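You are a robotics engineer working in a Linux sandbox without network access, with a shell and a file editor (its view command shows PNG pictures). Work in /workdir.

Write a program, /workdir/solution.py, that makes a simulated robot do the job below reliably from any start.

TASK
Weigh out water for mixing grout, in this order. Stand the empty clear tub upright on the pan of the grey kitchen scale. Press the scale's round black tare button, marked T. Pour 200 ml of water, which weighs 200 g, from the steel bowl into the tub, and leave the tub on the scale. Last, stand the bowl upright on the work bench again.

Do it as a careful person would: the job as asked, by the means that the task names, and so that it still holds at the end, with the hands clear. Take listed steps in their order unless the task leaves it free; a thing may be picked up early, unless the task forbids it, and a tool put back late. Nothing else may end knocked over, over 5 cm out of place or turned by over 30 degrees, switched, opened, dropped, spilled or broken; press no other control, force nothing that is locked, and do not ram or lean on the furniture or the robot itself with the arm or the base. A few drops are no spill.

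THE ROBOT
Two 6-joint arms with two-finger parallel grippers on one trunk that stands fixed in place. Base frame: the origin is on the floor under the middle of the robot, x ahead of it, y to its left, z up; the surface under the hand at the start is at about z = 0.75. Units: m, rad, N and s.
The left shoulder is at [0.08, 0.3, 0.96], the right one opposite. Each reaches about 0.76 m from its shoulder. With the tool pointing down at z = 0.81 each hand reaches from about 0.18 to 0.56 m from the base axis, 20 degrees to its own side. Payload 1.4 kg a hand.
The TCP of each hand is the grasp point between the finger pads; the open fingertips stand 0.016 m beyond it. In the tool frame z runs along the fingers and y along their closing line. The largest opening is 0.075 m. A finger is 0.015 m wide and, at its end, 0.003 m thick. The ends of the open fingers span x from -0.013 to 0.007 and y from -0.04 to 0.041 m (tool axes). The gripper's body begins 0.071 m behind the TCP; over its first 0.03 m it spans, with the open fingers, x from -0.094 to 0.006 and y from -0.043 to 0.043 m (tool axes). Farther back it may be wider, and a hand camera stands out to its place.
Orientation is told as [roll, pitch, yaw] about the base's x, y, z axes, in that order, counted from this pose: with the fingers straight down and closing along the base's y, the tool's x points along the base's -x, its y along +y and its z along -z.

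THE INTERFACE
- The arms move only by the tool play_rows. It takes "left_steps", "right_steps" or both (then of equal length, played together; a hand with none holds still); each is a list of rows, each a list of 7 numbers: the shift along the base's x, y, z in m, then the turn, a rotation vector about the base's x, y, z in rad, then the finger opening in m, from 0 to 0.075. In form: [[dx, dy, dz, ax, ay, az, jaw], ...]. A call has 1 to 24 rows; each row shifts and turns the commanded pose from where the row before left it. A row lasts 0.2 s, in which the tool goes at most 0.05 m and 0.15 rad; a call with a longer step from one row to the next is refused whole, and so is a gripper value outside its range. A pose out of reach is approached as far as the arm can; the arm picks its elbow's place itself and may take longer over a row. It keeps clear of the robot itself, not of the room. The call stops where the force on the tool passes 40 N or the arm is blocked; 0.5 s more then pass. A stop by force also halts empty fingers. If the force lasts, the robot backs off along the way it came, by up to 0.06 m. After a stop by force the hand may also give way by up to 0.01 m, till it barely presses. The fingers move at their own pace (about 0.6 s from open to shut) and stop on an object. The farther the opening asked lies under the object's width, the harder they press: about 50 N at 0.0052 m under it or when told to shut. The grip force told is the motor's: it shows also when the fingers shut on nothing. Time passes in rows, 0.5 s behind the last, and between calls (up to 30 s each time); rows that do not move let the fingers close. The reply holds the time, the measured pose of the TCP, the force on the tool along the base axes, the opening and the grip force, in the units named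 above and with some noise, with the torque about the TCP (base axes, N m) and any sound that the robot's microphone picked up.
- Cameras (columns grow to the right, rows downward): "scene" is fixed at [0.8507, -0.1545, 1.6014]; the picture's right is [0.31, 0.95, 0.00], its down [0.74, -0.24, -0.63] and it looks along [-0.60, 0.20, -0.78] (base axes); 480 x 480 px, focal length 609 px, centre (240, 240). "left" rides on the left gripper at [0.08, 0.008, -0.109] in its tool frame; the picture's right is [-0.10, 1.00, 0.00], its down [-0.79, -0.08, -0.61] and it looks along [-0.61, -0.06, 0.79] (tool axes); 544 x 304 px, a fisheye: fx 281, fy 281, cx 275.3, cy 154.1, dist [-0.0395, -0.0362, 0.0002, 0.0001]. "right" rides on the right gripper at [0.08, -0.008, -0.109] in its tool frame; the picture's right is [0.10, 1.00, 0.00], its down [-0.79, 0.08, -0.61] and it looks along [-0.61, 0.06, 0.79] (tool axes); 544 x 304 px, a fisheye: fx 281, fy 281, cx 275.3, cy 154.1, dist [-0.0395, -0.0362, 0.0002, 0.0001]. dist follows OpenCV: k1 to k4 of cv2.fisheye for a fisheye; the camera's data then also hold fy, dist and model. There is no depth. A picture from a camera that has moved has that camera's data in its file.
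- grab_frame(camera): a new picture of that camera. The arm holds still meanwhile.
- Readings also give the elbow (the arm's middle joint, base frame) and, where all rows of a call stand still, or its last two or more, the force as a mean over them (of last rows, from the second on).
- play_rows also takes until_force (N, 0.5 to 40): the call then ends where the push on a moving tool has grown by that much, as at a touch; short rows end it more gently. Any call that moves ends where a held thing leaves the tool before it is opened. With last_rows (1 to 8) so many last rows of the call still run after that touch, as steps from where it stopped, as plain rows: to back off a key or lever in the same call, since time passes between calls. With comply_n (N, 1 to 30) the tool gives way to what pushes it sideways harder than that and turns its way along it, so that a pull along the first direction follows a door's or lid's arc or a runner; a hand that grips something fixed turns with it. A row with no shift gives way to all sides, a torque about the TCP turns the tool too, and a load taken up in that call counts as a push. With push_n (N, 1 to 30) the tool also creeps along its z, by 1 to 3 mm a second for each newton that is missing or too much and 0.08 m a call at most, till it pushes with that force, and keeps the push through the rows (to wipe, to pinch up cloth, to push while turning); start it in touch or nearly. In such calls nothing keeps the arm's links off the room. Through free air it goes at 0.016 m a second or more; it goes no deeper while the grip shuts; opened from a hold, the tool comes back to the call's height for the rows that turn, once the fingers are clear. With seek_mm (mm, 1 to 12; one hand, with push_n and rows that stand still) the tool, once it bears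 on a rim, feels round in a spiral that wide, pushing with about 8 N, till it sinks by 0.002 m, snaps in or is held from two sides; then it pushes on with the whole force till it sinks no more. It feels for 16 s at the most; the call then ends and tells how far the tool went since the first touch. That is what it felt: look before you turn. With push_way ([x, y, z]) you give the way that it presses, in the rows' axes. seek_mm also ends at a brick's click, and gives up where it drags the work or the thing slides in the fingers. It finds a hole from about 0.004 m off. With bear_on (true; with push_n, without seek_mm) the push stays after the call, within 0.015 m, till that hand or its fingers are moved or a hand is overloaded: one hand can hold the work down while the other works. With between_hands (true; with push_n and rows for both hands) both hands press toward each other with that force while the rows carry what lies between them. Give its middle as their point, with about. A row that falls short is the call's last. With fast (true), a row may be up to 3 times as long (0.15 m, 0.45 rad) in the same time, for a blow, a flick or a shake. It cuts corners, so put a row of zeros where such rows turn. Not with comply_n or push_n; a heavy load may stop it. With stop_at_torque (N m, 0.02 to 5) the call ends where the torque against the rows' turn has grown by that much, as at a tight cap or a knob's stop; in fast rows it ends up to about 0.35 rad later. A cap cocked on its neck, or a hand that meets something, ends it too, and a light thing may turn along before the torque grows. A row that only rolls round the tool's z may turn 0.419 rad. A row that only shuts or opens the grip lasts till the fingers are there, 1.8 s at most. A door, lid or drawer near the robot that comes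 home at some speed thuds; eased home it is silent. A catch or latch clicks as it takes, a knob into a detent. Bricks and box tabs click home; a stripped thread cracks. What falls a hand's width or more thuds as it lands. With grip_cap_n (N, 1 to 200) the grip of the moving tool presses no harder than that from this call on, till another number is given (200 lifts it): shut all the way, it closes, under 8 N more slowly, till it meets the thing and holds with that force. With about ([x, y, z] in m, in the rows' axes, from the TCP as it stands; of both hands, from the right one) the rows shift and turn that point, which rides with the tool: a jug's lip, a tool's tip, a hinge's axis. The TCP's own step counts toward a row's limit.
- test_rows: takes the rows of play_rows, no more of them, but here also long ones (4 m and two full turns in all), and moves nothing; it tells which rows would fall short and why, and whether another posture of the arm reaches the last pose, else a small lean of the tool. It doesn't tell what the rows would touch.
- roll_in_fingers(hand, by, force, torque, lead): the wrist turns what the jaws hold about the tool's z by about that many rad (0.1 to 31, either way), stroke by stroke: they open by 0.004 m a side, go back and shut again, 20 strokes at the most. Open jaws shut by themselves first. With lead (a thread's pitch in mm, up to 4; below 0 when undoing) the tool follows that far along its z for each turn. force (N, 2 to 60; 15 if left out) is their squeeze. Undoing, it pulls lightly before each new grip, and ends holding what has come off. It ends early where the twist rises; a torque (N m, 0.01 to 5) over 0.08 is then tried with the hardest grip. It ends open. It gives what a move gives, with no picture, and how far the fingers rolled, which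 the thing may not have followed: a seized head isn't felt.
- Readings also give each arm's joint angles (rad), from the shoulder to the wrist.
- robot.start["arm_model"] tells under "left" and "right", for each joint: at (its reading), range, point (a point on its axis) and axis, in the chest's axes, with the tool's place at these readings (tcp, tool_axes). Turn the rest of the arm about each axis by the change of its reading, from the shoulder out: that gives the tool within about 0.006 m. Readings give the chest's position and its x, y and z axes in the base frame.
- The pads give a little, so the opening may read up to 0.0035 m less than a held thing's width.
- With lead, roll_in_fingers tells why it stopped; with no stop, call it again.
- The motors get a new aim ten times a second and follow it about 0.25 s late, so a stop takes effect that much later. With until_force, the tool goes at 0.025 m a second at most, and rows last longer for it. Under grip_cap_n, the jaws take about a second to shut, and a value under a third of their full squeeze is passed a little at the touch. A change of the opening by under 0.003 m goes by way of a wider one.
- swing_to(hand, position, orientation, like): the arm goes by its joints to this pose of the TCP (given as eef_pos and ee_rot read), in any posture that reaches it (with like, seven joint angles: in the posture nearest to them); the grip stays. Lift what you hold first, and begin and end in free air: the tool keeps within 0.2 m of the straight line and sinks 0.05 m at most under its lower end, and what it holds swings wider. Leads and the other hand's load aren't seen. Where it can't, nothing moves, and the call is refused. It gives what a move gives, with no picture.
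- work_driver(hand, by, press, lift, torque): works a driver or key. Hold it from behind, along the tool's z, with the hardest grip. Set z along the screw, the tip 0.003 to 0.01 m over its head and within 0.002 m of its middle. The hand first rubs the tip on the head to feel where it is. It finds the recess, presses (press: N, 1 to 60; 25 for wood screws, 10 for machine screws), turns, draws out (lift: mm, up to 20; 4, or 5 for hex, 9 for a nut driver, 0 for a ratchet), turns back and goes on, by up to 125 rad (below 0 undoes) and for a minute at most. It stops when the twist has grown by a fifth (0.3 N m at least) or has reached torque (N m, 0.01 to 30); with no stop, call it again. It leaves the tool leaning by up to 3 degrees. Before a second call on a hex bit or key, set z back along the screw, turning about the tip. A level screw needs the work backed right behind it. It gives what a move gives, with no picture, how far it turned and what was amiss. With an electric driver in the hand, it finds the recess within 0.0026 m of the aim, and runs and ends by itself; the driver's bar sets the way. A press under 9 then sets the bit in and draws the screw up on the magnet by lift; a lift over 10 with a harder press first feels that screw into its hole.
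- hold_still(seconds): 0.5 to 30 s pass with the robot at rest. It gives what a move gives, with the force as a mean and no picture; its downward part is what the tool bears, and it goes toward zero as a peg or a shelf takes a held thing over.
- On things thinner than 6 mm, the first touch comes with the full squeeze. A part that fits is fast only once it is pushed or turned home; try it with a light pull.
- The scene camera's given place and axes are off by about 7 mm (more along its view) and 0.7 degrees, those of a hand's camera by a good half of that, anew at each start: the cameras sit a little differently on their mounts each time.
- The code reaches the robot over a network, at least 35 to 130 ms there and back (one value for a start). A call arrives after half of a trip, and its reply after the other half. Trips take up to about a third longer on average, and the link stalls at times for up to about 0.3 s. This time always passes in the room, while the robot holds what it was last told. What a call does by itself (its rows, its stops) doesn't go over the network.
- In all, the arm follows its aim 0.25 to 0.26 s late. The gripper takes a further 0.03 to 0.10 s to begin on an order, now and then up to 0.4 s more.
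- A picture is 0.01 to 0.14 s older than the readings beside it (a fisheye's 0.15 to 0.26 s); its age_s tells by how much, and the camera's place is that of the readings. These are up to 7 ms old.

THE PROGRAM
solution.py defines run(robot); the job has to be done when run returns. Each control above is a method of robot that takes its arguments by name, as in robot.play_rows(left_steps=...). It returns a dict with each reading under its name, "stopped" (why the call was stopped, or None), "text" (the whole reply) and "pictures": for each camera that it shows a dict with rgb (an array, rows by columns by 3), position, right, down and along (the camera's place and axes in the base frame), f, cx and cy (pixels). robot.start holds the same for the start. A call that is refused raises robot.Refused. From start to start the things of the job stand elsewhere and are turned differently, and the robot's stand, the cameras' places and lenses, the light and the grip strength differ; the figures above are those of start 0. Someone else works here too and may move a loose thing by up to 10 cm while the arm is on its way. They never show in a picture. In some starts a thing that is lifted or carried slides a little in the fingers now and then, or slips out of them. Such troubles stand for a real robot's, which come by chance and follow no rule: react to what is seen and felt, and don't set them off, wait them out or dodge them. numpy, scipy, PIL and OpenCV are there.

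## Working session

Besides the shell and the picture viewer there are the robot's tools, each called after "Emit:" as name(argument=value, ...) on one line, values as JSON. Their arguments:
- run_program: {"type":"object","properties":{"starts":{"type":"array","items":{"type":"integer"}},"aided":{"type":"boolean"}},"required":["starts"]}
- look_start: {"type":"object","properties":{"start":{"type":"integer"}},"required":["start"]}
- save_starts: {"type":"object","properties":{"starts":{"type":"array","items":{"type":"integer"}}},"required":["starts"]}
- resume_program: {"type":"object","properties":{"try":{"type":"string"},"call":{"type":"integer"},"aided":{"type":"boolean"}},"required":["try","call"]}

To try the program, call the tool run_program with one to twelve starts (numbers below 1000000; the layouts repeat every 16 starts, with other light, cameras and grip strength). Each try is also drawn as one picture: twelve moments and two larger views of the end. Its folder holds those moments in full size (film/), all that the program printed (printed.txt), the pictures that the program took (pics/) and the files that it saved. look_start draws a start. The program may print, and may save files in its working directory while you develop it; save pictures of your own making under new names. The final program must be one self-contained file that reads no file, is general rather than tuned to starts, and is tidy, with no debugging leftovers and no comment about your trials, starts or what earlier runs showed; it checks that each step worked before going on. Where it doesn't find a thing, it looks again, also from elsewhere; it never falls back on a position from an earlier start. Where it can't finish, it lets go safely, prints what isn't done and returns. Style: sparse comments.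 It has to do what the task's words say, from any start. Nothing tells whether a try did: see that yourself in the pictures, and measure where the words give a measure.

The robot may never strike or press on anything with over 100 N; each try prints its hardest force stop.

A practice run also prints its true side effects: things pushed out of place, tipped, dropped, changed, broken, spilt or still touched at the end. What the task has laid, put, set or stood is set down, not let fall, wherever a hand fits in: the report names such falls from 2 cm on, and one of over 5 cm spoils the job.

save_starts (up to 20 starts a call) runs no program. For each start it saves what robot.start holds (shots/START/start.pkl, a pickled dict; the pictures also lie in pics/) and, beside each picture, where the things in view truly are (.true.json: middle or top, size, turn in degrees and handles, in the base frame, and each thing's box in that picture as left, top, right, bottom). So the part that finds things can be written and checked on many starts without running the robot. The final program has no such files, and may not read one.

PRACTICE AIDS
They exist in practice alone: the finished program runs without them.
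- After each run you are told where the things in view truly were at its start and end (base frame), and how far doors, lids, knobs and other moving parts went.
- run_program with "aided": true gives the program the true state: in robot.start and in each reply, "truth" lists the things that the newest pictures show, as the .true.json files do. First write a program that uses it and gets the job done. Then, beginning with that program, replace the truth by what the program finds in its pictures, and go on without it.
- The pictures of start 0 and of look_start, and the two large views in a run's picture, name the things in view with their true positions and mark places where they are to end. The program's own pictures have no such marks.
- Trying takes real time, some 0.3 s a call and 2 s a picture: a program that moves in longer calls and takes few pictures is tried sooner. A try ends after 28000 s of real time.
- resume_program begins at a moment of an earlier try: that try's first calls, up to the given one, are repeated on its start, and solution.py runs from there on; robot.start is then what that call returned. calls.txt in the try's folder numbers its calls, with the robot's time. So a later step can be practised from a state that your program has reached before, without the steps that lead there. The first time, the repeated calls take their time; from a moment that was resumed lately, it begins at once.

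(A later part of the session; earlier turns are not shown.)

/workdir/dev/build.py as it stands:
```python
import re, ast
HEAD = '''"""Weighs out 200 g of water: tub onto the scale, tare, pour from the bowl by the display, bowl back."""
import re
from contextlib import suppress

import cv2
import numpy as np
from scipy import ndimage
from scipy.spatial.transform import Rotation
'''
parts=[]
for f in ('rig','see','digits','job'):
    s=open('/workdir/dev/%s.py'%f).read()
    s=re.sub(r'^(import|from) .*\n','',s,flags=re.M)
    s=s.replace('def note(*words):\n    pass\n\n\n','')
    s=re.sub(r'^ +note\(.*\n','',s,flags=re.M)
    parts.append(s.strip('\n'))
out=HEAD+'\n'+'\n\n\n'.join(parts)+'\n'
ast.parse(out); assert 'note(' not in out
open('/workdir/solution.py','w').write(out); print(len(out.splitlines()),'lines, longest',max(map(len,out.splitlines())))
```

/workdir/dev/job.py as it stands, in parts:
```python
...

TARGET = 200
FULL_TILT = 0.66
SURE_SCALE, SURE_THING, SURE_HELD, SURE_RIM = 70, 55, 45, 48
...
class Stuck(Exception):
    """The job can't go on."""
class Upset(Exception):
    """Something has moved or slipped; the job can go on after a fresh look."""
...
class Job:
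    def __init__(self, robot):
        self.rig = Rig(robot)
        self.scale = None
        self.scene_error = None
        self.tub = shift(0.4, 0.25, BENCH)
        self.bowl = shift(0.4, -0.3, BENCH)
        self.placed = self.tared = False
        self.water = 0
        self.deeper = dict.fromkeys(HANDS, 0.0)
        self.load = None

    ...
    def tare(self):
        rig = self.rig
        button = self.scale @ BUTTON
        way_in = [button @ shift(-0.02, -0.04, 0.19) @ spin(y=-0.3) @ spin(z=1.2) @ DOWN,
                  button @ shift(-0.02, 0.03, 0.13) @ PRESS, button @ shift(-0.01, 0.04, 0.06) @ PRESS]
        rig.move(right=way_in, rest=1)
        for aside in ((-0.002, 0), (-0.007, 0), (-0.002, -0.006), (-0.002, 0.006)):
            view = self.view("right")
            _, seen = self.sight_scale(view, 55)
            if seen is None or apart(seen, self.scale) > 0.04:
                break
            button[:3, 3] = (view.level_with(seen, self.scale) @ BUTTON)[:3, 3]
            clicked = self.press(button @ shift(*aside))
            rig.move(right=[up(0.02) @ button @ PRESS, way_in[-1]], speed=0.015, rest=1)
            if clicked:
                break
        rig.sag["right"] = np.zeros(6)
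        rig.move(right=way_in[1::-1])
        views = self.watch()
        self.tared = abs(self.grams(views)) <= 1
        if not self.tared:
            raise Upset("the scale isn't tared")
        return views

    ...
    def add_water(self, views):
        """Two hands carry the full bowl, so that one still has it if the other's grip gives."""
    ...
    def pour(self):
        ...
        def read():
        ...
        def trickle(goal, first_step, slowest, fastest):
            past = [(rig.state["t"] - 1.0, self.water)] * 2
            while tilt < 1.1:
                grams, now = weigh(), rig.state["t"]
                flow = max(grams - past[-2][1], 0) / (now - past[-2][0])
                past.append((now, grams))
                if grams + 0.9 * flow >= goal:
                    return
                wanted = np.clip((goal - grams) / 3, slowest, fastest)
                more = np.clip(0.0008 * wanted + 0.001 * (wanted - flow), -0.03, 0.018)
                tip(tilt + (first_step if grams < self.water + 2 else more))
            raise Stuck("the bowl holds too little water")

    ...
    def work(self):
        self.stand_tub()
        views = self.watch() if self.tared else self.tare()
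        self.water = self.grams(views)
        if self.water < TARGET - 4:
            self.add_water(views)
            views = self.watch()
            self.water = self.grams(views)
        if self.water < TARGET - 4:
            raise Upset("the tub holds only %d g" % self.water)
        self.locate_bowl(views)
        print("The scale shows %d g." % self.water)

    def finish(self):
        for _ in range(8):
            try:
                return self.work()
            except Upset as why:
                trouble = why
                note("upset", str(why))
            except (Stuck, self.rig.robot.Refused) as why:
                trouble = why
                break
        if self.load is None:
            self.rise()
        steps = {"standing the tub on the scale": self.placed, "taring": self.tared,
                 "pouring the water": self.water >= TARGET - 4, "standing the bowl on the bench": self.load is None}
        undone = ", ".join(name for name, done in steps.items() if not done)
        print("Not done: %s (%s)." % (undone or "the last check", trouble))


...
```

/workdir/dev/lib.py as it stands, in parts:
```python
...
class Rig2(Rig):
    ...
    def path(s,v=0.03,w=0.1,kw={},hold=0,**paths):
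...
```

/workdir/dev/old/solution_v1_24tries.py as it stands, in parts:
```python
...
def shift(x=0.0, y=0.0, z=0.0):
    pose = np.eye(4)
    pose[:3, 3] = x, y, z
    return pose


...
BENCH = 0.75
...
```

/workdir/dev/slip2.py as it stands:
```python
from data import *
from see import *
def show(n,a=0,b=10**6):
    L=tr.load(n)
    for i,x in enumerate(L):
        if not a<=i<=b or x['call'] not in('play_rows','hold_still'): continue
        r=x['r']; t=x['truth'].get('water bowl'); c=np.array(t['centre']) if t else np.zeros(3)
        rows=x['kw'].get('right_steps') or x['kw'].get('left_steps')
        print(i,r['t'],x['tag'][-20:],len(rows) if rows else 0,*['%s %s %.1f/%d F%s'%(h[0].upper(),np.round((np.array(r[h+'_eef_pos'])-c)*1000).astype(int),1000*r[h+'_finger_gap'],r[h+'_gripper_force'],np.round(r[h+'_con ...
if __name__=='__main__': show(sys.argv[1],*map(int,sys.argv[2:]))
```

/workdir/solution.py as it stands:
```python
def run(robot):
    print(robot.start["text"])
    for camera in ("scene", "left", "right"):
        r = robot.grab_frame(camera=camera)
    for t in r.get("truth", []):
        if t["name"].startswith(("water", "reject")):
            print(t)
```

Emit:
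resume_program(try="032_start31415", call=174, aided=true)

```text
start 31415: the program ran to its end; ended at 260 s after 3 calls; force stops 0; side effects: water bowl tipped; water bowl is still touched; picture: runs/037_start31415/film.png
truly, at the start (base frame, m): reject tub middle [0.396, 0.247, 0.808], turned 101.0 degrees; kitchen scale pan top [0.488, -0.07, 0.768], turned -90.0 degrees; kitchen scale tare button middle [0.384, -0.125, 0.769], slid to -0.0 (shut 0.0, open 0.002); water bowl middle [0.391, -0.335, 0.795], turned 73.0 degrees; work bench top [0.648, 0.137, 0.75], turned -90.0 degrees; kitchen scale middle [0.47, -0.07, 0.759], turned -90.0 degrees; sponge middle [0.615, -0.425, 0.766]; mosaic sample board middle [0.645, -0.255, 0.756], turned -90.0 degrees; red cover mould middle [0.718, 0.235, 0.754], turned -90.0 degrees; marble tile middle [0.687, 0.489, 0.756], turned 97.0 degrees; marble tile middle [0.681, 0.54, 0.756], turned 7.0 degrees; marble tile middle [0.738, 0.495, 0.756], turned 97.0 degrees; marble tile middle [0.675, 0.591, 0.756], turned -83.0 degrees; marble tile middle [0.731, 0.546, 0.756], turned 97.0 degrees
truly, at the end (base frame, m): reject tub middle [0.485, -0.069, 0.826], turned 90.0 degrees; kitchen scale pan top [0.488, -0.07, 0.768], turned -90.0 degrees; kitchen scale tare button middle [0.384, -0.125, 0.769], slid to -0.0 (shut 0.0, open 0.002); water bowl middle [0.387, -0.045, 0.959], turned 78.0 degrees; work bench top [0.648, 0.137, 0.75], turned -90.0 degrees; kitchen scale middle [0.47, -0.07, 0.759], turned -90.0 degrees; mosaic sample board middle [0.645, -0.255, 0.756], turned -90.0 degrees; sponge middle [0.615, -0.425, 0.766]; marble chip middle [0.775, -0.285, 0.752], turned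 -20.0 degrees
truly, parts that move: kitchen scale tare button slides from 0 (shut) to 2 (open) mm: -0 at the start, -0 to -0 on the way, -0 at the end
t: 260.1
left_eef_pos: [0.3232, -0.069, 1.0345]
left_ee_rot: [-0.481, -0.541, -1.194]
left_contact_force: [-13.3, 7.2, -13.8]
left_moment: [-0.6, -0.84, -0.63]
left_finger_gap: 0.0138
left_gripper_force: 54.9
left_joint angles: [0.761, 0.682, 0.0, 0.766, 1.412, 0.911, -0.473]
left_elbow: [0.1946, 0.1729, 1.1638]
right_eef_pos: [0.4098, -0.121, 0.9428]
right_ee_rot: [0.456, 0.023, 0.014]
right_contact_force: [-0.2, -6.0, 1.9]
right_moment: [0.33, 0.86, 0.69]
right_finger_gap: 0.0146
right_gripper_force: 54.8
right_joint angles: [0.262, 0.531, 0.0, 1.37, 1.141, 1.126, 0.276]
right_elbow: [0.2079, -0.2604, 1.1886]
left joints allow a turn about the tool's z of: [1.571, -2.618]
right joints allow a turn about the tool's z of: [1.745, -1.571]
chest position: [0.0001, -0.0001, 0.9601]
chest axes: [[1.0, 0.0, -0.0001], [0.0, 1.0, 0.0], [0.0001, 0.0, 1.0]]
stops so far: 4
{'name': 'reject tub', 'centre': [0.485, -0.069, 0.826], 'size': [0.176, 0.162, 0.116], 'yaw': 90.0, 'tilt': 0, 'foot_top_z': [0.768, 0.884]}
{'name': 'water bowl', 'centre': [0.387, -0.045, 0.959], 'size': [0.19, 0.187, 0.09], 'yaw': 78.0, 'tilt': 37, 'foot_top_z': [0.862, 1.055]}
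```

Emit:
resume_program(try="032_start123456", call=73, aided=true)

```text
start 123456: the program ran to its end; ended at 149 s after 3 calls; force stops 0; side effects: water bowl is still touched; picture: runs/038_start123456/film.png
truly, at the start (base frame, m): reject tub middle [0.359, 0.258, 0.808], turned 42.0 degrees; kitchen scale pan top [0.438, -0.07, 0.768], turned -90.0 degrees; kitchen scale tare button middle [0.334, -0.125, 0.769], slid to -0.0 (shut 0.0, open 0.002); water bowl middle [0.333, -0.281, 0.795], turned 82.0 degrees; work bench top [0.598, 0.137, 0.75], turned -90.0 degrees; mosaic sample board middle [0.595, -0.255, 0.756], turned -90.0 degrees; sponge middle [0.565, -0.425, 0.766]; kitchen scale middle [0.42, -0.07, 0.759], turned -90.0 degrees; red cover mould middle [0.668, 0.235, 0.754], turned -90.0 degrees; marble tile middle [0.637, 0.489, 0.756], turned 97.0 degrees; marble tile middle [0.631, 0.54, 0.756], turned 7.0 degrees; marble tile middle [0.688, 0.495, 0.756], turned 97.0 degrees; marble tile middle [0.625, 0.591, 0.756], turned -83.0 degrees; marble tile middle [0.681, 0.546, 0.756], turned 97.0 degrees; marble tile middle [0.739, 0.501, 0.756], turned 7.0 degrees; marble tile middle [0.675, 0.597, 0.756], turned 97.0 degrees
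truly, at the end (base frame, m): reject tub middle [0.433, -0.065, 0.826], turned 89.0 degrees; kitchen scale pan top [0.438, -0.07, 0.768], turned -90.0 degrees; kitchen scale tare button middle [0.334, -0.125, 0.769], slid to -0.0 (shut 0.0, open 0.002); water bowl middle [0.387, -0.303, 0.83], turned 60.0 degrees; work bench top [0.598, 0.137, 0.75], turned -90.0 degrees; sponge middle [0.565, -0.425, 0.766]; mosaic sample board middle [0.595, -0.255, 0.756], turned -90.0 degrees; kitchen scale middle [0.42, -0.07, 0.759], turned -90.0 degrees
truly, parts that move: kitchen scale tare button slides from 0 (shut) to 2 (open) mm: -0 at the start, -0 to 1.7 on the way, -0 at the end
t: 148.7
left_eef_pos: [0.2973, -0.3103, 0.8585]
left_ee_rot: [0.326, -0.899, -1.886]
left_contact_force: [4.2, -7.1, -2.3]
left_moment: [-0.44, 0.63, 0.57]
left_finger_gap: 0.0164
left_gripper_force: 49.9
left_joint angles: [1.164, 1.016, 0.0, 1.047, 0.162, 1.318, -0.44]
left_elbow: [0.1573, 0.0753, 1.0994]
right_eef_pos: [0.3822, -0.3845, 0.8457]
right_ee_rot: [0.253, -0.539, -0.218]
right_contact_force: [-0.6, 0.8, -7.8]
right_moment: [-0.22, -0.46, -0.54]
right_finger_gap: 0.016
right_gripper_force: 50.2
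right_joint angles: [-0.405, 0.134, 0.0, 2.313, 0.206, 1.225, -0.171]
right_elbow: [0.1103, -0.3241, 1.2245]
left joints allow a turn about the tool's z of: [1.396, -2.618]
right joints allow a turn about the tool's z of: [2.269, -1.92]
chest position: [0.0002, -0.0001, 0.96]
chest axes: [[1.0, 0.0, -0.0001], [0.0, 1.0, 0.0001], [0.0001, -0.0001, 1.0]]
{'name': 'reject tub', 'centre': [0.433, -0.065, 0.826], 'size': [0.176, 0.162, 0.116], 'yaw': 89.0, 'tilt': 0, 'foot_top_z': [0.768, 0.884]}
{'name': 'water bowl', 'centre': [0.387, -0.303, 0.83], 'size': [0.19, 0.187, 0.09], 'yaw': 60.0, 'tilt': 6, 'foot_top_z': [0.774, 0.885]}
```

Emit:
resume_program(try="032_start123456", call=106, aided=true)

```text
start 123456: the program ran to its end; ended at 214 s after 3 calls; force stops 0; side effects: water bowl is still touched; picture: runs/039_start123456/film.png
truly, at the start (base frame, m): reject tub middle [0.359, 0.258, 0.808], turned 42.0 degrees; kitchen scale pan top [0.438, -0.07, 0.768], turned -90.0 degrees; kitchen scale tare button middle [0.334, -0.125, 0.769], slid to -0.0 (shut 0.0, open 0.002); water bowl middle [0.333, -0.281, 0.795], turned 82.0 degrees; work bench top [0.598, 0.137, 0.75], turned -90.0 degrees; mosaic sample board middle [0.595, -0.255, 0.756], turned -90.0 degrees; sponge middle [0.565, -0.425, 0.766]; kitchen scale middle [0.42, -0.07, 0.759], turned -90.0 degrees; red cover mould middle [0.668, 0.235, 0.754], turned -90.0 degrees; marble tile middle [0.637, 0.489, 0.756], turned 97.0 degrees; marble tile middle [0.631, 0.54, 0.756], turned 7.0 degrees; marble tile middle [0.688, 0.495, 0.756], turned 97.0 degrees; marble tile middle [0.625, 0.591, 0.756], turned -83.0 degrees; marble tile middle [0.681, 0.546, 0.756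], turned 97.0 degrees; marble tile middle [0.739, 0.501, 0.756], turned 7.0 degrees; marble tile middle [0.675, 0.597, 0.756], turned 97.0 degrees
truly, at the end (base frame, m): reject tub middle [0.433, -0.065, 0.826], turned 89.0 degrees; kitchen scale pan top [0.438, -0.07, 0.768], turned -90.0 degrees; water bowl middle [0.379, -0.329, 0.824], turned 52.0 degrees; work bench top [0.598, 0.137, 0.75], turned -90.0 degrees; sponge middle [0.565, -0.425, 0.766]; mosaic sample board middle [0.595, -0.255, 0.756], turned -90.0 degrees; kitchen scale middle [0.42, -0.07, 0.759], turned -90.0 degrees
truly, parts that move: kitchen scale tare button slides from 0 (shut) to 2 (open) mm: -0 at the start, -0 to -0 on the way, -0 at the end
t: 213.3
left_eef_pos: [0.2882, -0.3215, 0.8515]
left_ee_rot: [0.319, -0.857, -1.935]
left_contact_force: [2.7, -1.3, -3.1]
left_moment: [-0.29, 0.31, -0.01]
left_finger_gap: 0.0153
left_gripper_force: 49.9
left_joint angles: [1.183, 1.098, 0.0, 0.89, 0.283, 1.306, -0.482]
left_elbow: [0.1563, 0.0633, 1.0804]
right_eef_pos: [0.378, -0.4113, 0.8435]
right_ee_rot: [0.19, -0.544, -0.127]
right_contact_force: [-0.6, -1.0, -7.4]
right_moment: [-0.44, -0.23, 0.21]
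right_finger_gap: 0.0164
right_gripper_force: 50.2
right_joint angles: [-0.473, 0.164, 0.0, 2.274, 0.244, 1.213, -0.314]
right_elbow: [0.1153, -0.3311, 1.2225]
left joints allow a turn about the tool's z of: [1.571, -2.618]
right joints allow a turn about the tool's z of: [2.443, -1.745]
chest position: [0.0002, -0.0001, 0.96]
chest axes: [[1.0, 0.0, -0.0001], [0.0, 1.0, 0.0001], [0.0001, -0.0001, 1.0]]
{'name': 'reject tub', 'centre': [0.433, -0.065, 0.826], 'size': [0.176, 0.162, 0.116], 'yaw': 89.0, 'tilt': 0, 'foot_top_z': [0.768, 0.884]}
{'name': 'water bowl', 'centre': [0.379, -0.329, 0.824], 'size': [0.19, 0.187, 0.09], 'yaw': 52.0, 'tilt': 8, 'foot_top_z': [0.762, 0.886]}
```

Emit:
resume_program(try="032_start123456", call=160, aided=true)

```text
start 123456: the program ran to its end; ended at 301 s after 3 calls; force stops 0; side effects: water bowl is still touched; picture: runs/040_start123456/film.png
truly, at the start (base frame, m): reject tub middle [0.359, 0.258, 0.808], turned 42.0 degrees; kitchen scale pan top [0.438, -0.07, 0.768], turned -90.0 degrees; kitchen scale tare button middle [0.334, -0.125, 0.769], slid to -0.0 (shut 0.0, open 0.002); water bowl middle [0.333, -0.281, 0.795], turned 82.0 degrees; work bench top [0.598, 0.137, 0.75], turned -90.0 degrees; mosaic sample board middle [0.595, -0.255, 0.756], turned -90.0 degrees; sponge middle [0.565, -0.425, 0.766]; kitchen scale middle [0.42, -0.07, 0.759], turned -90.0 degrees; red cover mould middle [0.668, 0.235, 0.754], turned -90.0 degrees; marble tile middle [0.637, 0.489, 0.756], turned 97.0 degrees; marble tile middle [0.631, 0.54, 0.756], turned 7.0 degrees; marble tile middle [0.688, 0.495, 0.756], turned 97.0 degrees; marble tile middle [0.625, 0.591, 0.756], turned -83.0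 degrees; marble tile middle [0.681, 0.546, 0.756], turned 97.0 degrees; marble tile middle [0.739, 0.501, 0.756], turned 7.0 degrees; marble tile middle [0.675, 0.597, 0.756], turned 97.0 degrees
truly, at the end (base frame, m): reject tub middle [0.433, -0.065, 0.826], turned 89.0 degrees; kitchen scale pan top [0.438, -0.07, 0.768], turned -90.0 degrees; water bowl middle [0.384, -0.31, 0.824], turned 29.0 degrees; work bench top [0.598, 0.137, 0.75], turned -90.0 degrees; sponge middle [0.565, -0.425, 0.766]; mosaic sample board middle [0.595, -0.255, 0.756], turned -90.0 degrees; kitchen scale middle [0.42, -0.07, 0.759], turned -90.0 degrees
truly, parts that move: kitchen scale tare button slides from 0 (shut) to 2 (open) mm: -0 at the start, -0 to -0 on the way, -0 at the end
t: 300.8
left_eef_pos: [0.2947, -0.3084, 0.8498]
left_ee_rot: [0.336, -0.854, -1.916]
left_contact_force: [5.2, -6.3, -2.0]
left_moment: [0.32, 0.78, -0.09]
left_finger_gap: 0.0155
left_gripper_force: 49.9
left_joint angles: [1.171, 1.037, 0.0, 1.019, 0.209, 1.33, -0.476]
left_elbow: [0.1563, 0.0713, 1.0944]
right_eef_pos: [0.3887, -0.3923, 0.8462]
right_ee_rot: [0.185, -0.571, -0.091]
right_contact_force: [3.2, -1.8, -7.8]
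right_moment: [-0.88, -0.78, 0.18]
right_finger_gap: 0.0161
right_gripper_force: 50.2
right_joint angles: [-0.407, 0.152, 0.0, 2.29, 0.204, 1.223, -0.281]
right_elbow: [0.1143, -0.3261, 1.2235]
left joints allow a turn about the tool's z of: [1.571, -2.618]
right joints allow a turn about the tool's z of: [2.443, -1.92]
chest position: [0.0002, -0.0, 0.96]
chest axes: [[1.0, 0.0, -0.0001], [0.0, 1.0, 0.0001], [0.0001, -0.0001, 1.0]]
stops so far: 2
{'name': 'reject tub', 'centre': [0.433, -0.065, 0.826], 'size': [0.176, 0.162, 0.116], 'yaw': 89.0, 'tilt': 0, 'foot_top_z': [0.768, 0.884]}
{'name': 'water bowl', 'centre': [0.384, -0.31, 0.824], 'size': [0.19, 0.187, 0.09], 'yaw': 29.0, 'tilt': 10, 'foot_top_z': [0.758, 0.891]}
```

```bash
cd /workdir/dev; python slip2.py 36.123456 100 118; python slip2.py 36.31415 100 118;  python slip2.py 29.38 100 125
```

```text
102 115.3 .add_water.take_bowl 7 L [-101   -6   92] 75.2/0 F[-2  6  0] R [  5 -95  79] 74.8/0 F[ 3 -2  0] [ 0.367 -0.303  0.795] 0
103 117.7 .add_water.take_bowl 9 L [-96  -9  22] 75.2/0 F[-2  3  2] R [  7 -85  15] 74.8/0 F[-1 -1  2] [ 0.367 -0.303  0.795] 0
104 118.9 .add_water.take_bowl 1 L [-92 -10  22] 24.2/0 F[-2  5  2] R [  9 -85  14] 23.8/0 F[0 0 2] [ 0.365 -0.303  0.795] 0
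105 120.2 .add_water.take_bowl 1 L [-90  -8  24] 16.9/50 F[-2  6  3] R [  7 -86  14] 19.1/50 F[-2 -4  2] [ 0.367 -0.306  0.795] 1
106 122.4 work.add_water.carry 8 L [-90   1  30] 15.5/49 F[ 1  4 -2] R [  1 -85  23] 15.8/50 F[-1 -3 -9] [ 0.362 -0.308  0.807] 7
107 123.8 work.add_water.carry 4 L [-89   1  28] 15.5/49 F[ 0  3 -2] R [  1 -85  23] 15.8/50 F[ 0 -2 -9] [ 0.367 -0.309  0.825] 6
108 126.9 work.add_water.carry 13 L [-91   0  28] 15.3/50 F[ 3 -3 -1] R [  0 -85  24] 15.9/50 F[-2  0 -9] [ 0.334 -0.291  0.96 ] 6
109 127.9 work.add_water.carry 2 L [-91   0  26] 15.3/50 F[ 2 -4 -2] R [  0 -86  24] 15.8/49 F[ 2  0 -7] [ 0.332 -0.291  0.966] 6
112 133.4 work.add_water.carry 20 L [-95 -11  32] 13.9/49 F[ 3 -6 -3] R [  9 -74  28] 15.8/50 F[-5  1 -5] [ 0.332 -0.037  0.974] 8
113 134.2 work.add_water.carry 1 L [-94 -12  31] 13.8/49 F[ 1 -4 -2] R [ 10 -75  27] 15.8/49 F[-2  4  0] [ 0.334 -0.034  0.974] 8
114 137.8 _water.pour.tip.turn 15 L [-74 -20  70] 13.3/49 F[-1  2 -8] R [ 16 -77   5] 15.8/50 F[-10   0  -5] [ 0.323 -0.027  0.957] 24
115 138.7 add_water.pour.carry 2 L [-74 -20  70] 13.3/49 F[ 1  1 -6] R [ 16 -77   5] 15.8/50 F[-7  2 -4] [ 0.323 -0.027  0.957] 24
116 139.9 add_water.pour.carry 3 L [-73 -19  71] 13.3/50 F[-1  1 -8] R [ 14 -78   3] 15.8/49 F[-3  2  0] [ 0.324 -0.031  0.952] 26
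103 116.3 .add_water.take_bowl 7 L [-102   -1  106] 74.8/0 F[-5 13  0] R [ -2 -88  77] 75.0/0 F[ 4 -2  0] [ 0.375 -0.3    0.795] 0
104 118.7 .add_water.take_bowl 9 L [-95  -9  41] 74.8/0 F[-1  0  2] R [ -1 -79  12] 75.0/0 F[ 0 -1  4] [ 0.375 -0.3    0.795] 0
105 119.8 .add_water.take_bowl 1 L [-96  -9  40] 24.5/0 F[-2  0  2] R [  0 -80  12] 24.3/0 F[-1 -1  2] [ 0.375 -0.3    0.795] 0
106 120.8 .add_water.take_bowl 1 L [-99  -8  40] 16.5/54 F[-3  4  3] R [ -2 -84  13] 15.6/55 F[-1 -2  2] [ 0.379 -0.3    0.795] 1
107 123.0 work.add_water.carry 8 L [-94  -2  45] 16.2/55 F[-2  0 -2] R [ -3 -83  19] 15.4/54 F[ 2  0 -9] [ 0.365 -0.304  0.808] 6
108 124.3 work.add_water.carry 4 L [-95  -2  41] 16.2/55 F[-5  7 -4] R [ -3 -82  20] 15.4/55 F[ 2  0 -9] [ 0.377 -0.306  0.829] 4
109 127.5 work.add_water.carry 13 L [-96   0  40] 16.2/55 F[ 0  0 -3] R [ -2 -82  19] 15.4/54 F[ 2  0 -9] [ 0.343 -0.287  0.963] 4
110 128.3 work.add_water.carry 1 L [-96  -1  39] 16.2/54 F[  3 -13   2] R [ -3 -83  19] 15.4/55 F[ 8 -6 -1] [ 0.341 -0.284  0.971] 3
113 133.8 work.add_water.carry 20 L [-93 -18  32] 15.8/54 F[ 0 -2 -2] R [ 18 -83  19] 15.3/55 F[-2 -3 -4] [ 0.368 -0.026  0.98 ] 3
114 134.8 work.add_water.carry 2 L [-92 -18  33] 15.8/55 F[ -1  -1 -10] R [ 17 -83  19] 15.3/55 F[-2 -1 -2] [ 0.37  -0.024  0.979] 3
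115 138.4 _water.pour.tip.turn 15 L [-75 -24  60] 15.8/55 F[-4  2 -8] R [ 21 -85  -4] 15.3/55 F[-2 -3 -2] [ 0.36  -0.017  0.974] 28
116 139.4 add_water.pour.carry 2 L [-76 -24  60] 15.8/54 F[-7  4 -9] R [ 20 -85  -4] 15.3/54 F[-1 -3 -2] [ 0.361 -0.017  0.974] 28
117 140.5 add_water.pour.carry 3 L [-74 -23  63] 15.8/54 F[-2  0 -4] R [ 22 -84  -2] 15.3/54 F[-2 -4 -2] [ 0.365 -0.025  0.962] 29
100 145.7 stand_tub.watch.rise 11 L [-79 349 183] 0.3/39 F[ 3 -4  2] R [ -2 -44 149] 50.3/0 F[ 1 -1  0] [ 0.37  -0.352  0.795] 0
101 148.4 work.stand_tub.watch 11 L [  4 492 175] 0.3/40 F[-6  3 -3] R [-31  72 234] 0.2/40 F[-2 -1 -2] [ 0.37  -0.352  0.795] 0
109 158.2 finish.work.watch 2 L [  4 492 176] 0.3/39 F[-4  2 -2] R [-31  72 234] 0.2/39 F[-1 -1 -2] [ 0.37  -0.352  0.795] 0
119 164.7 _bowl_near.take_bowl 7 L [  5 492 176] 0.3/40 F[-4  1  0] R [-28 -84 124] 74.7/0 F[-5  5 -2] [ 0.37  -0.352  0.795] 0
120 165.9 _bowl_near.take_bowl 3 L [  5 492 176] 0.3/40 F[-4  2 -1] R [-24 -86  97] 74.7/0 F[1 1 1] [ 0.37  -0.352  0.795] 0
123 168.1 _bowl_near.take_bowl 4 L [  5 492 176] 0.3/39 F[-3  1 -2] R [  2 -86  73] 74.7/0 F[ 4 -4  0] [ 0.37  -0.352  0.795] 0
124 170.4 _bowl_near.take_bowl 9 L [  5 492 176] 0.3/40 F[-4  1 -2] R [  3 -79   9] 74.7/0 F[-1  0  2] [ 0.37  -0.352  0.795] 0
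125 171.4 _bowl_near.take_bowl 1 L [  5 491 176] 0.3/40 F[-3  1 -1] R [  3 -80   8] 23.8/0 F[-1 -1  2] [ 0.37  -0.351  0.795] 0
```

Emit:
resume_program(try="032_start123456", call=161, aided=true)

```text
start 123456: the program ran to its end; ended at 302 s after 3 calls; force stops 0; side effects: water bowl is still touched; picture: runs/041_start123456/film.png
truly, at the start (base frame, m): reject tub middle [0.359, 0.258, 0.808], turned 42.0 degrees; kitchen scale pan top [0.438, -0.07, 0.768], turned -90.0 degrees; kitchen scale tare button middle [0.334, -0.125, 0.769], slid to -0.0 (shut 0.0, open 0.002); water bowl middle [0.333, -0.281, 0.795], turned 82.0 degrees; work bench top [0.598, 0.137, 0.75], turned -90.0 degrees; mosaic sample board middle [0.595, -0.255, 0.756], turned -90.0 degrees; sponge middle [0.565, -0.425, 0.766]; kitchen scale middle [0.42, -0.07, 0.759], turned -90.0 degrees; red cover mould middle [0.668, 0.235, 0.754], turned -90.0 degrees; marble tile middle [0.637, 0.489, 0.756], turned 97.0 degrees; marble tile middle [0.631, 0.54, 0.756], turned 7.0 degrees; marble tile middle [0.688, 0.495, 0.756], turned 97.0 degrees; marble tile middle [0.625, 0.591, 0.756], turned -83.0 degrees; marble tile middle [0.681, 0.546, 0.756], turned 97.0 degrees; marble tile middle [0.739, 0.501, 0.756], turned 7.0 degrees; marble tile middle [0.675, 0.597, 0.756], turned 97.0 degrees
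truly, at the end (base frame, m): reject tub middle [0.433, -0.065, 0.826], turned 89.0 degrees; kitchen scale pan top [0.438, -0.07, 0.768], turned -90.0 degrees; water bowl middle [0.385, -0.307, 0.815], turned 30.0 degrees; work bench top [0.598, 0.137, 0.75], turned -90.0 degrees; sponge middle [0.565, -0.425, 0.766]; mosaic sample board middle [0.595, -0.255, 0.756], turned -90.0 degrees; kitchen scale middle [0.42, -0.07, 0.759], turned -90.0 degrees
truly, parts that move: kitchen scale tare button slides from 0 (shut) to 2 (open) mm: -0 at the start, -0 to -0 on the way, -0 at the end
t: 301.9
left_eef_pos: [0.2951, -0.3057, 0.8387]
left_ee_rot: [0.335, -0.847, -1.911]
left_contact_force: [2.4, 0.2, 0.2]
left_moment: [0.28, 0.61, -0.02]
left_finger_gap: 0.0153
left_gripper_force: 49.9
left_joint angles: [1.171, 1.044, 0.0, 1.047, 0.18, 1.333, -0.478]
left_elbow: [0.1573, 0.0703, 1.0934]
right_eef_pos: [0.3894, -0.3901, 0.8358]
right_ee_rot: [0.192, -0.579, -0.091]
right_contact_force: [-2.0, 1.6, -1.6]
right_moment: [-0.73, -0.39, 0.06]
right_finger_gap: 0.0161
right_gripper_force: 50.2
right_joint angles: [-0.403, 0.176, 0.0, 2.316, 0.147, 1.216, -0.278]
right_elbow: [0.1203, -0.3281, 1.2225]
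left joints allow a turn about the tool's z of: [1.571, -2.618]
right joints allow a turn about the tool's z of: [2.443, -1.92]
chest position: [0.0002, -0.0001, 0.96]
chest axes: [[1.0, 0.0, -0.0001], [0.0, 1.0, 0.0001], [0.0001, -0.0001, 1.0]]
stops so far: 2
{'name': 'reject tub', 'centre': [0.433, -0.065, 0.826], 'size': [0.176, 0.162, 0.116], 'yaw': 89.0, 'tilt': 0, 'foot_top_z': [0.768, 0.884]}
{'name': 'water bowl', 'centre': [0.385, -0.307, 0.815], 'size': [0.19, 0.187, 0.09], 'yaw': 30.0, 'tilt': 9, 'foot_top_z': [0.749, 0.88]}
```

```bash
cd /workdir/dev; python - <<'EOF'
def sub(f, a, b):
    s=open(f).read()
    assert s.count(a)==1, (f, a, s.count(a))
    open(f,'w').write(s.replace(a,b))
sub('job.py','''((-0.002, 0), (-0.007, 0), (-0.002, -0.006), (-0.002, 0.006))''','''((-0.002, 0), (0.005, 0), (-0.002, -0.007), (-0.002, 0.007), (-0.009, 0))''')
sub('job.py','''                flow = max(grams - past[-2][1], 0) / (now - past[-2][0])
                past.append((now, grams))
                if grams + 0.9 * flow >= goal:
''','''                flow, latest = (max(grams - before, 0) / (now - then) for then, before in past[-2:])
                past.append((now, grams))
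                if grams + 0.9 * max(flow, latest) >= goal:
''')
EOF
cat ../runs/04[01]_start123456/calls.txt | tail -8; sed -n 155,168p ../runs/032_start123456/calls.txt
```

```text
157 300.2 s play_rows
158 301.2 s play_rows
159 303.4 s play_rows
160 300.8 s play_rows
161 301.9 s play_rows
162 302.0 s grab_frame
163 302.1 s grab_frame
164 302.1 s grab_frame
155 296.7 s play_rows
156 299.0 s play_rows
157 300.2 s play_rows
158 301.2 s play_rows
159 303.4 s play_rows
160 304.7 s play_rows
161 305.9 s play_rows
162 307.1 s play_rows
163 309.8 s play_rows
164 310.8 s play_rows
165 313.0 s play_rows
166 315.7 s play_rows
167 318.5 s play_rows
168 318.6 s grab_frame
```

```bash
cd /workdir/dev; python - <<'EOF'
def sub(f, a, b):
    s=open(f).read()
    assert s.count(a)==1, (f, a, s.count(a))
    open(f,'w').write(s.replace(a,b))
sub('job.py','''TARGET = 200
''','''TARGET, LEAST, MOST = 200, 196, 210
''')
sub('job.py','''        self.tub = shift(0.4, 0.25, BENCH)
''','''        # Till a thing has been seen, this is only the middle of the side that is searched for it.
        self.tub = shift(0.4, 0.25, BENCH)
''')
sub('job.py','''        if self.water < TARGET - 4:
            self.add_water(views)
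''','''        if self.water < LEAST:
            self.add_water(views)
''')
sub('job.py','''        if self.water < TARGET - 4:
            raise Upset("the tub holds only %d g" % self.water)
''','''        if self.water < LEAST:
            raise Upset("the tub holds only %d g" % self.water)
        if self.water > MOST:
            raise Stuck("the tub holds %d g, which is too much" % self.water)
''')
sub('job.py','''"pouring the water": self.water >= TARGET - 4, "standing''','''"pouring 200 g": LEAST <= self.water <= MOST, "standing''')
EOF
python build.py; diff old/solution_v1_24tries.py ../solution.py; python -c "import sys; sys.path.insert(0,'/workdir'); import solution"
```

```text
1006 lines, longest 120
486c486
< TARGET = 200
---
> TARGET, LEAST, MOST = 200, 196, 210
532a533
>         # Till a thing has been seen, this is only the middle of the side that is searched for it.
745c746
<         for aside in ((-0.002, 0), (-0.007, 0), (-0.002, -0.006), (-0.002, 0.006)):
---
>         for aside in ((-0.002, 0), (0.005, 0), (-0.002, -0.007), (-0.002, 0.007), (-0.009, 0)):
941c942
<                 flow = max(grams - past[-2][1], 0) / (now - past[-2][0])
---
>                 flow, latest = (max(grams - before, 0) / (now - then) for then, before in past[-2:])
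943c944
<                 if grams + 0.9 * flow >= goal:
---
>                 if grams + 0.9 * max(flow, latest) >= goal:
976c977
<         if self.water < TARGET - 4:
---
>         if self.water < LEAST:
980c981
<         if self.water < TARGET - 4:
---
>         if self.water < LEAST:
981a983,984
>         if self.water > MOST:
>             raise Stuck("the tub holds %d g, which is too much" % self.water)
997c1000
<                  "pouring the water": self.water >= TARGET - 4, "standing the bowl on the bench": self.load is None}
---
>                  "pouring 200 g": LEAST <= self.water <= MOST, "standing the bowl on the bench": self.load is None}
```

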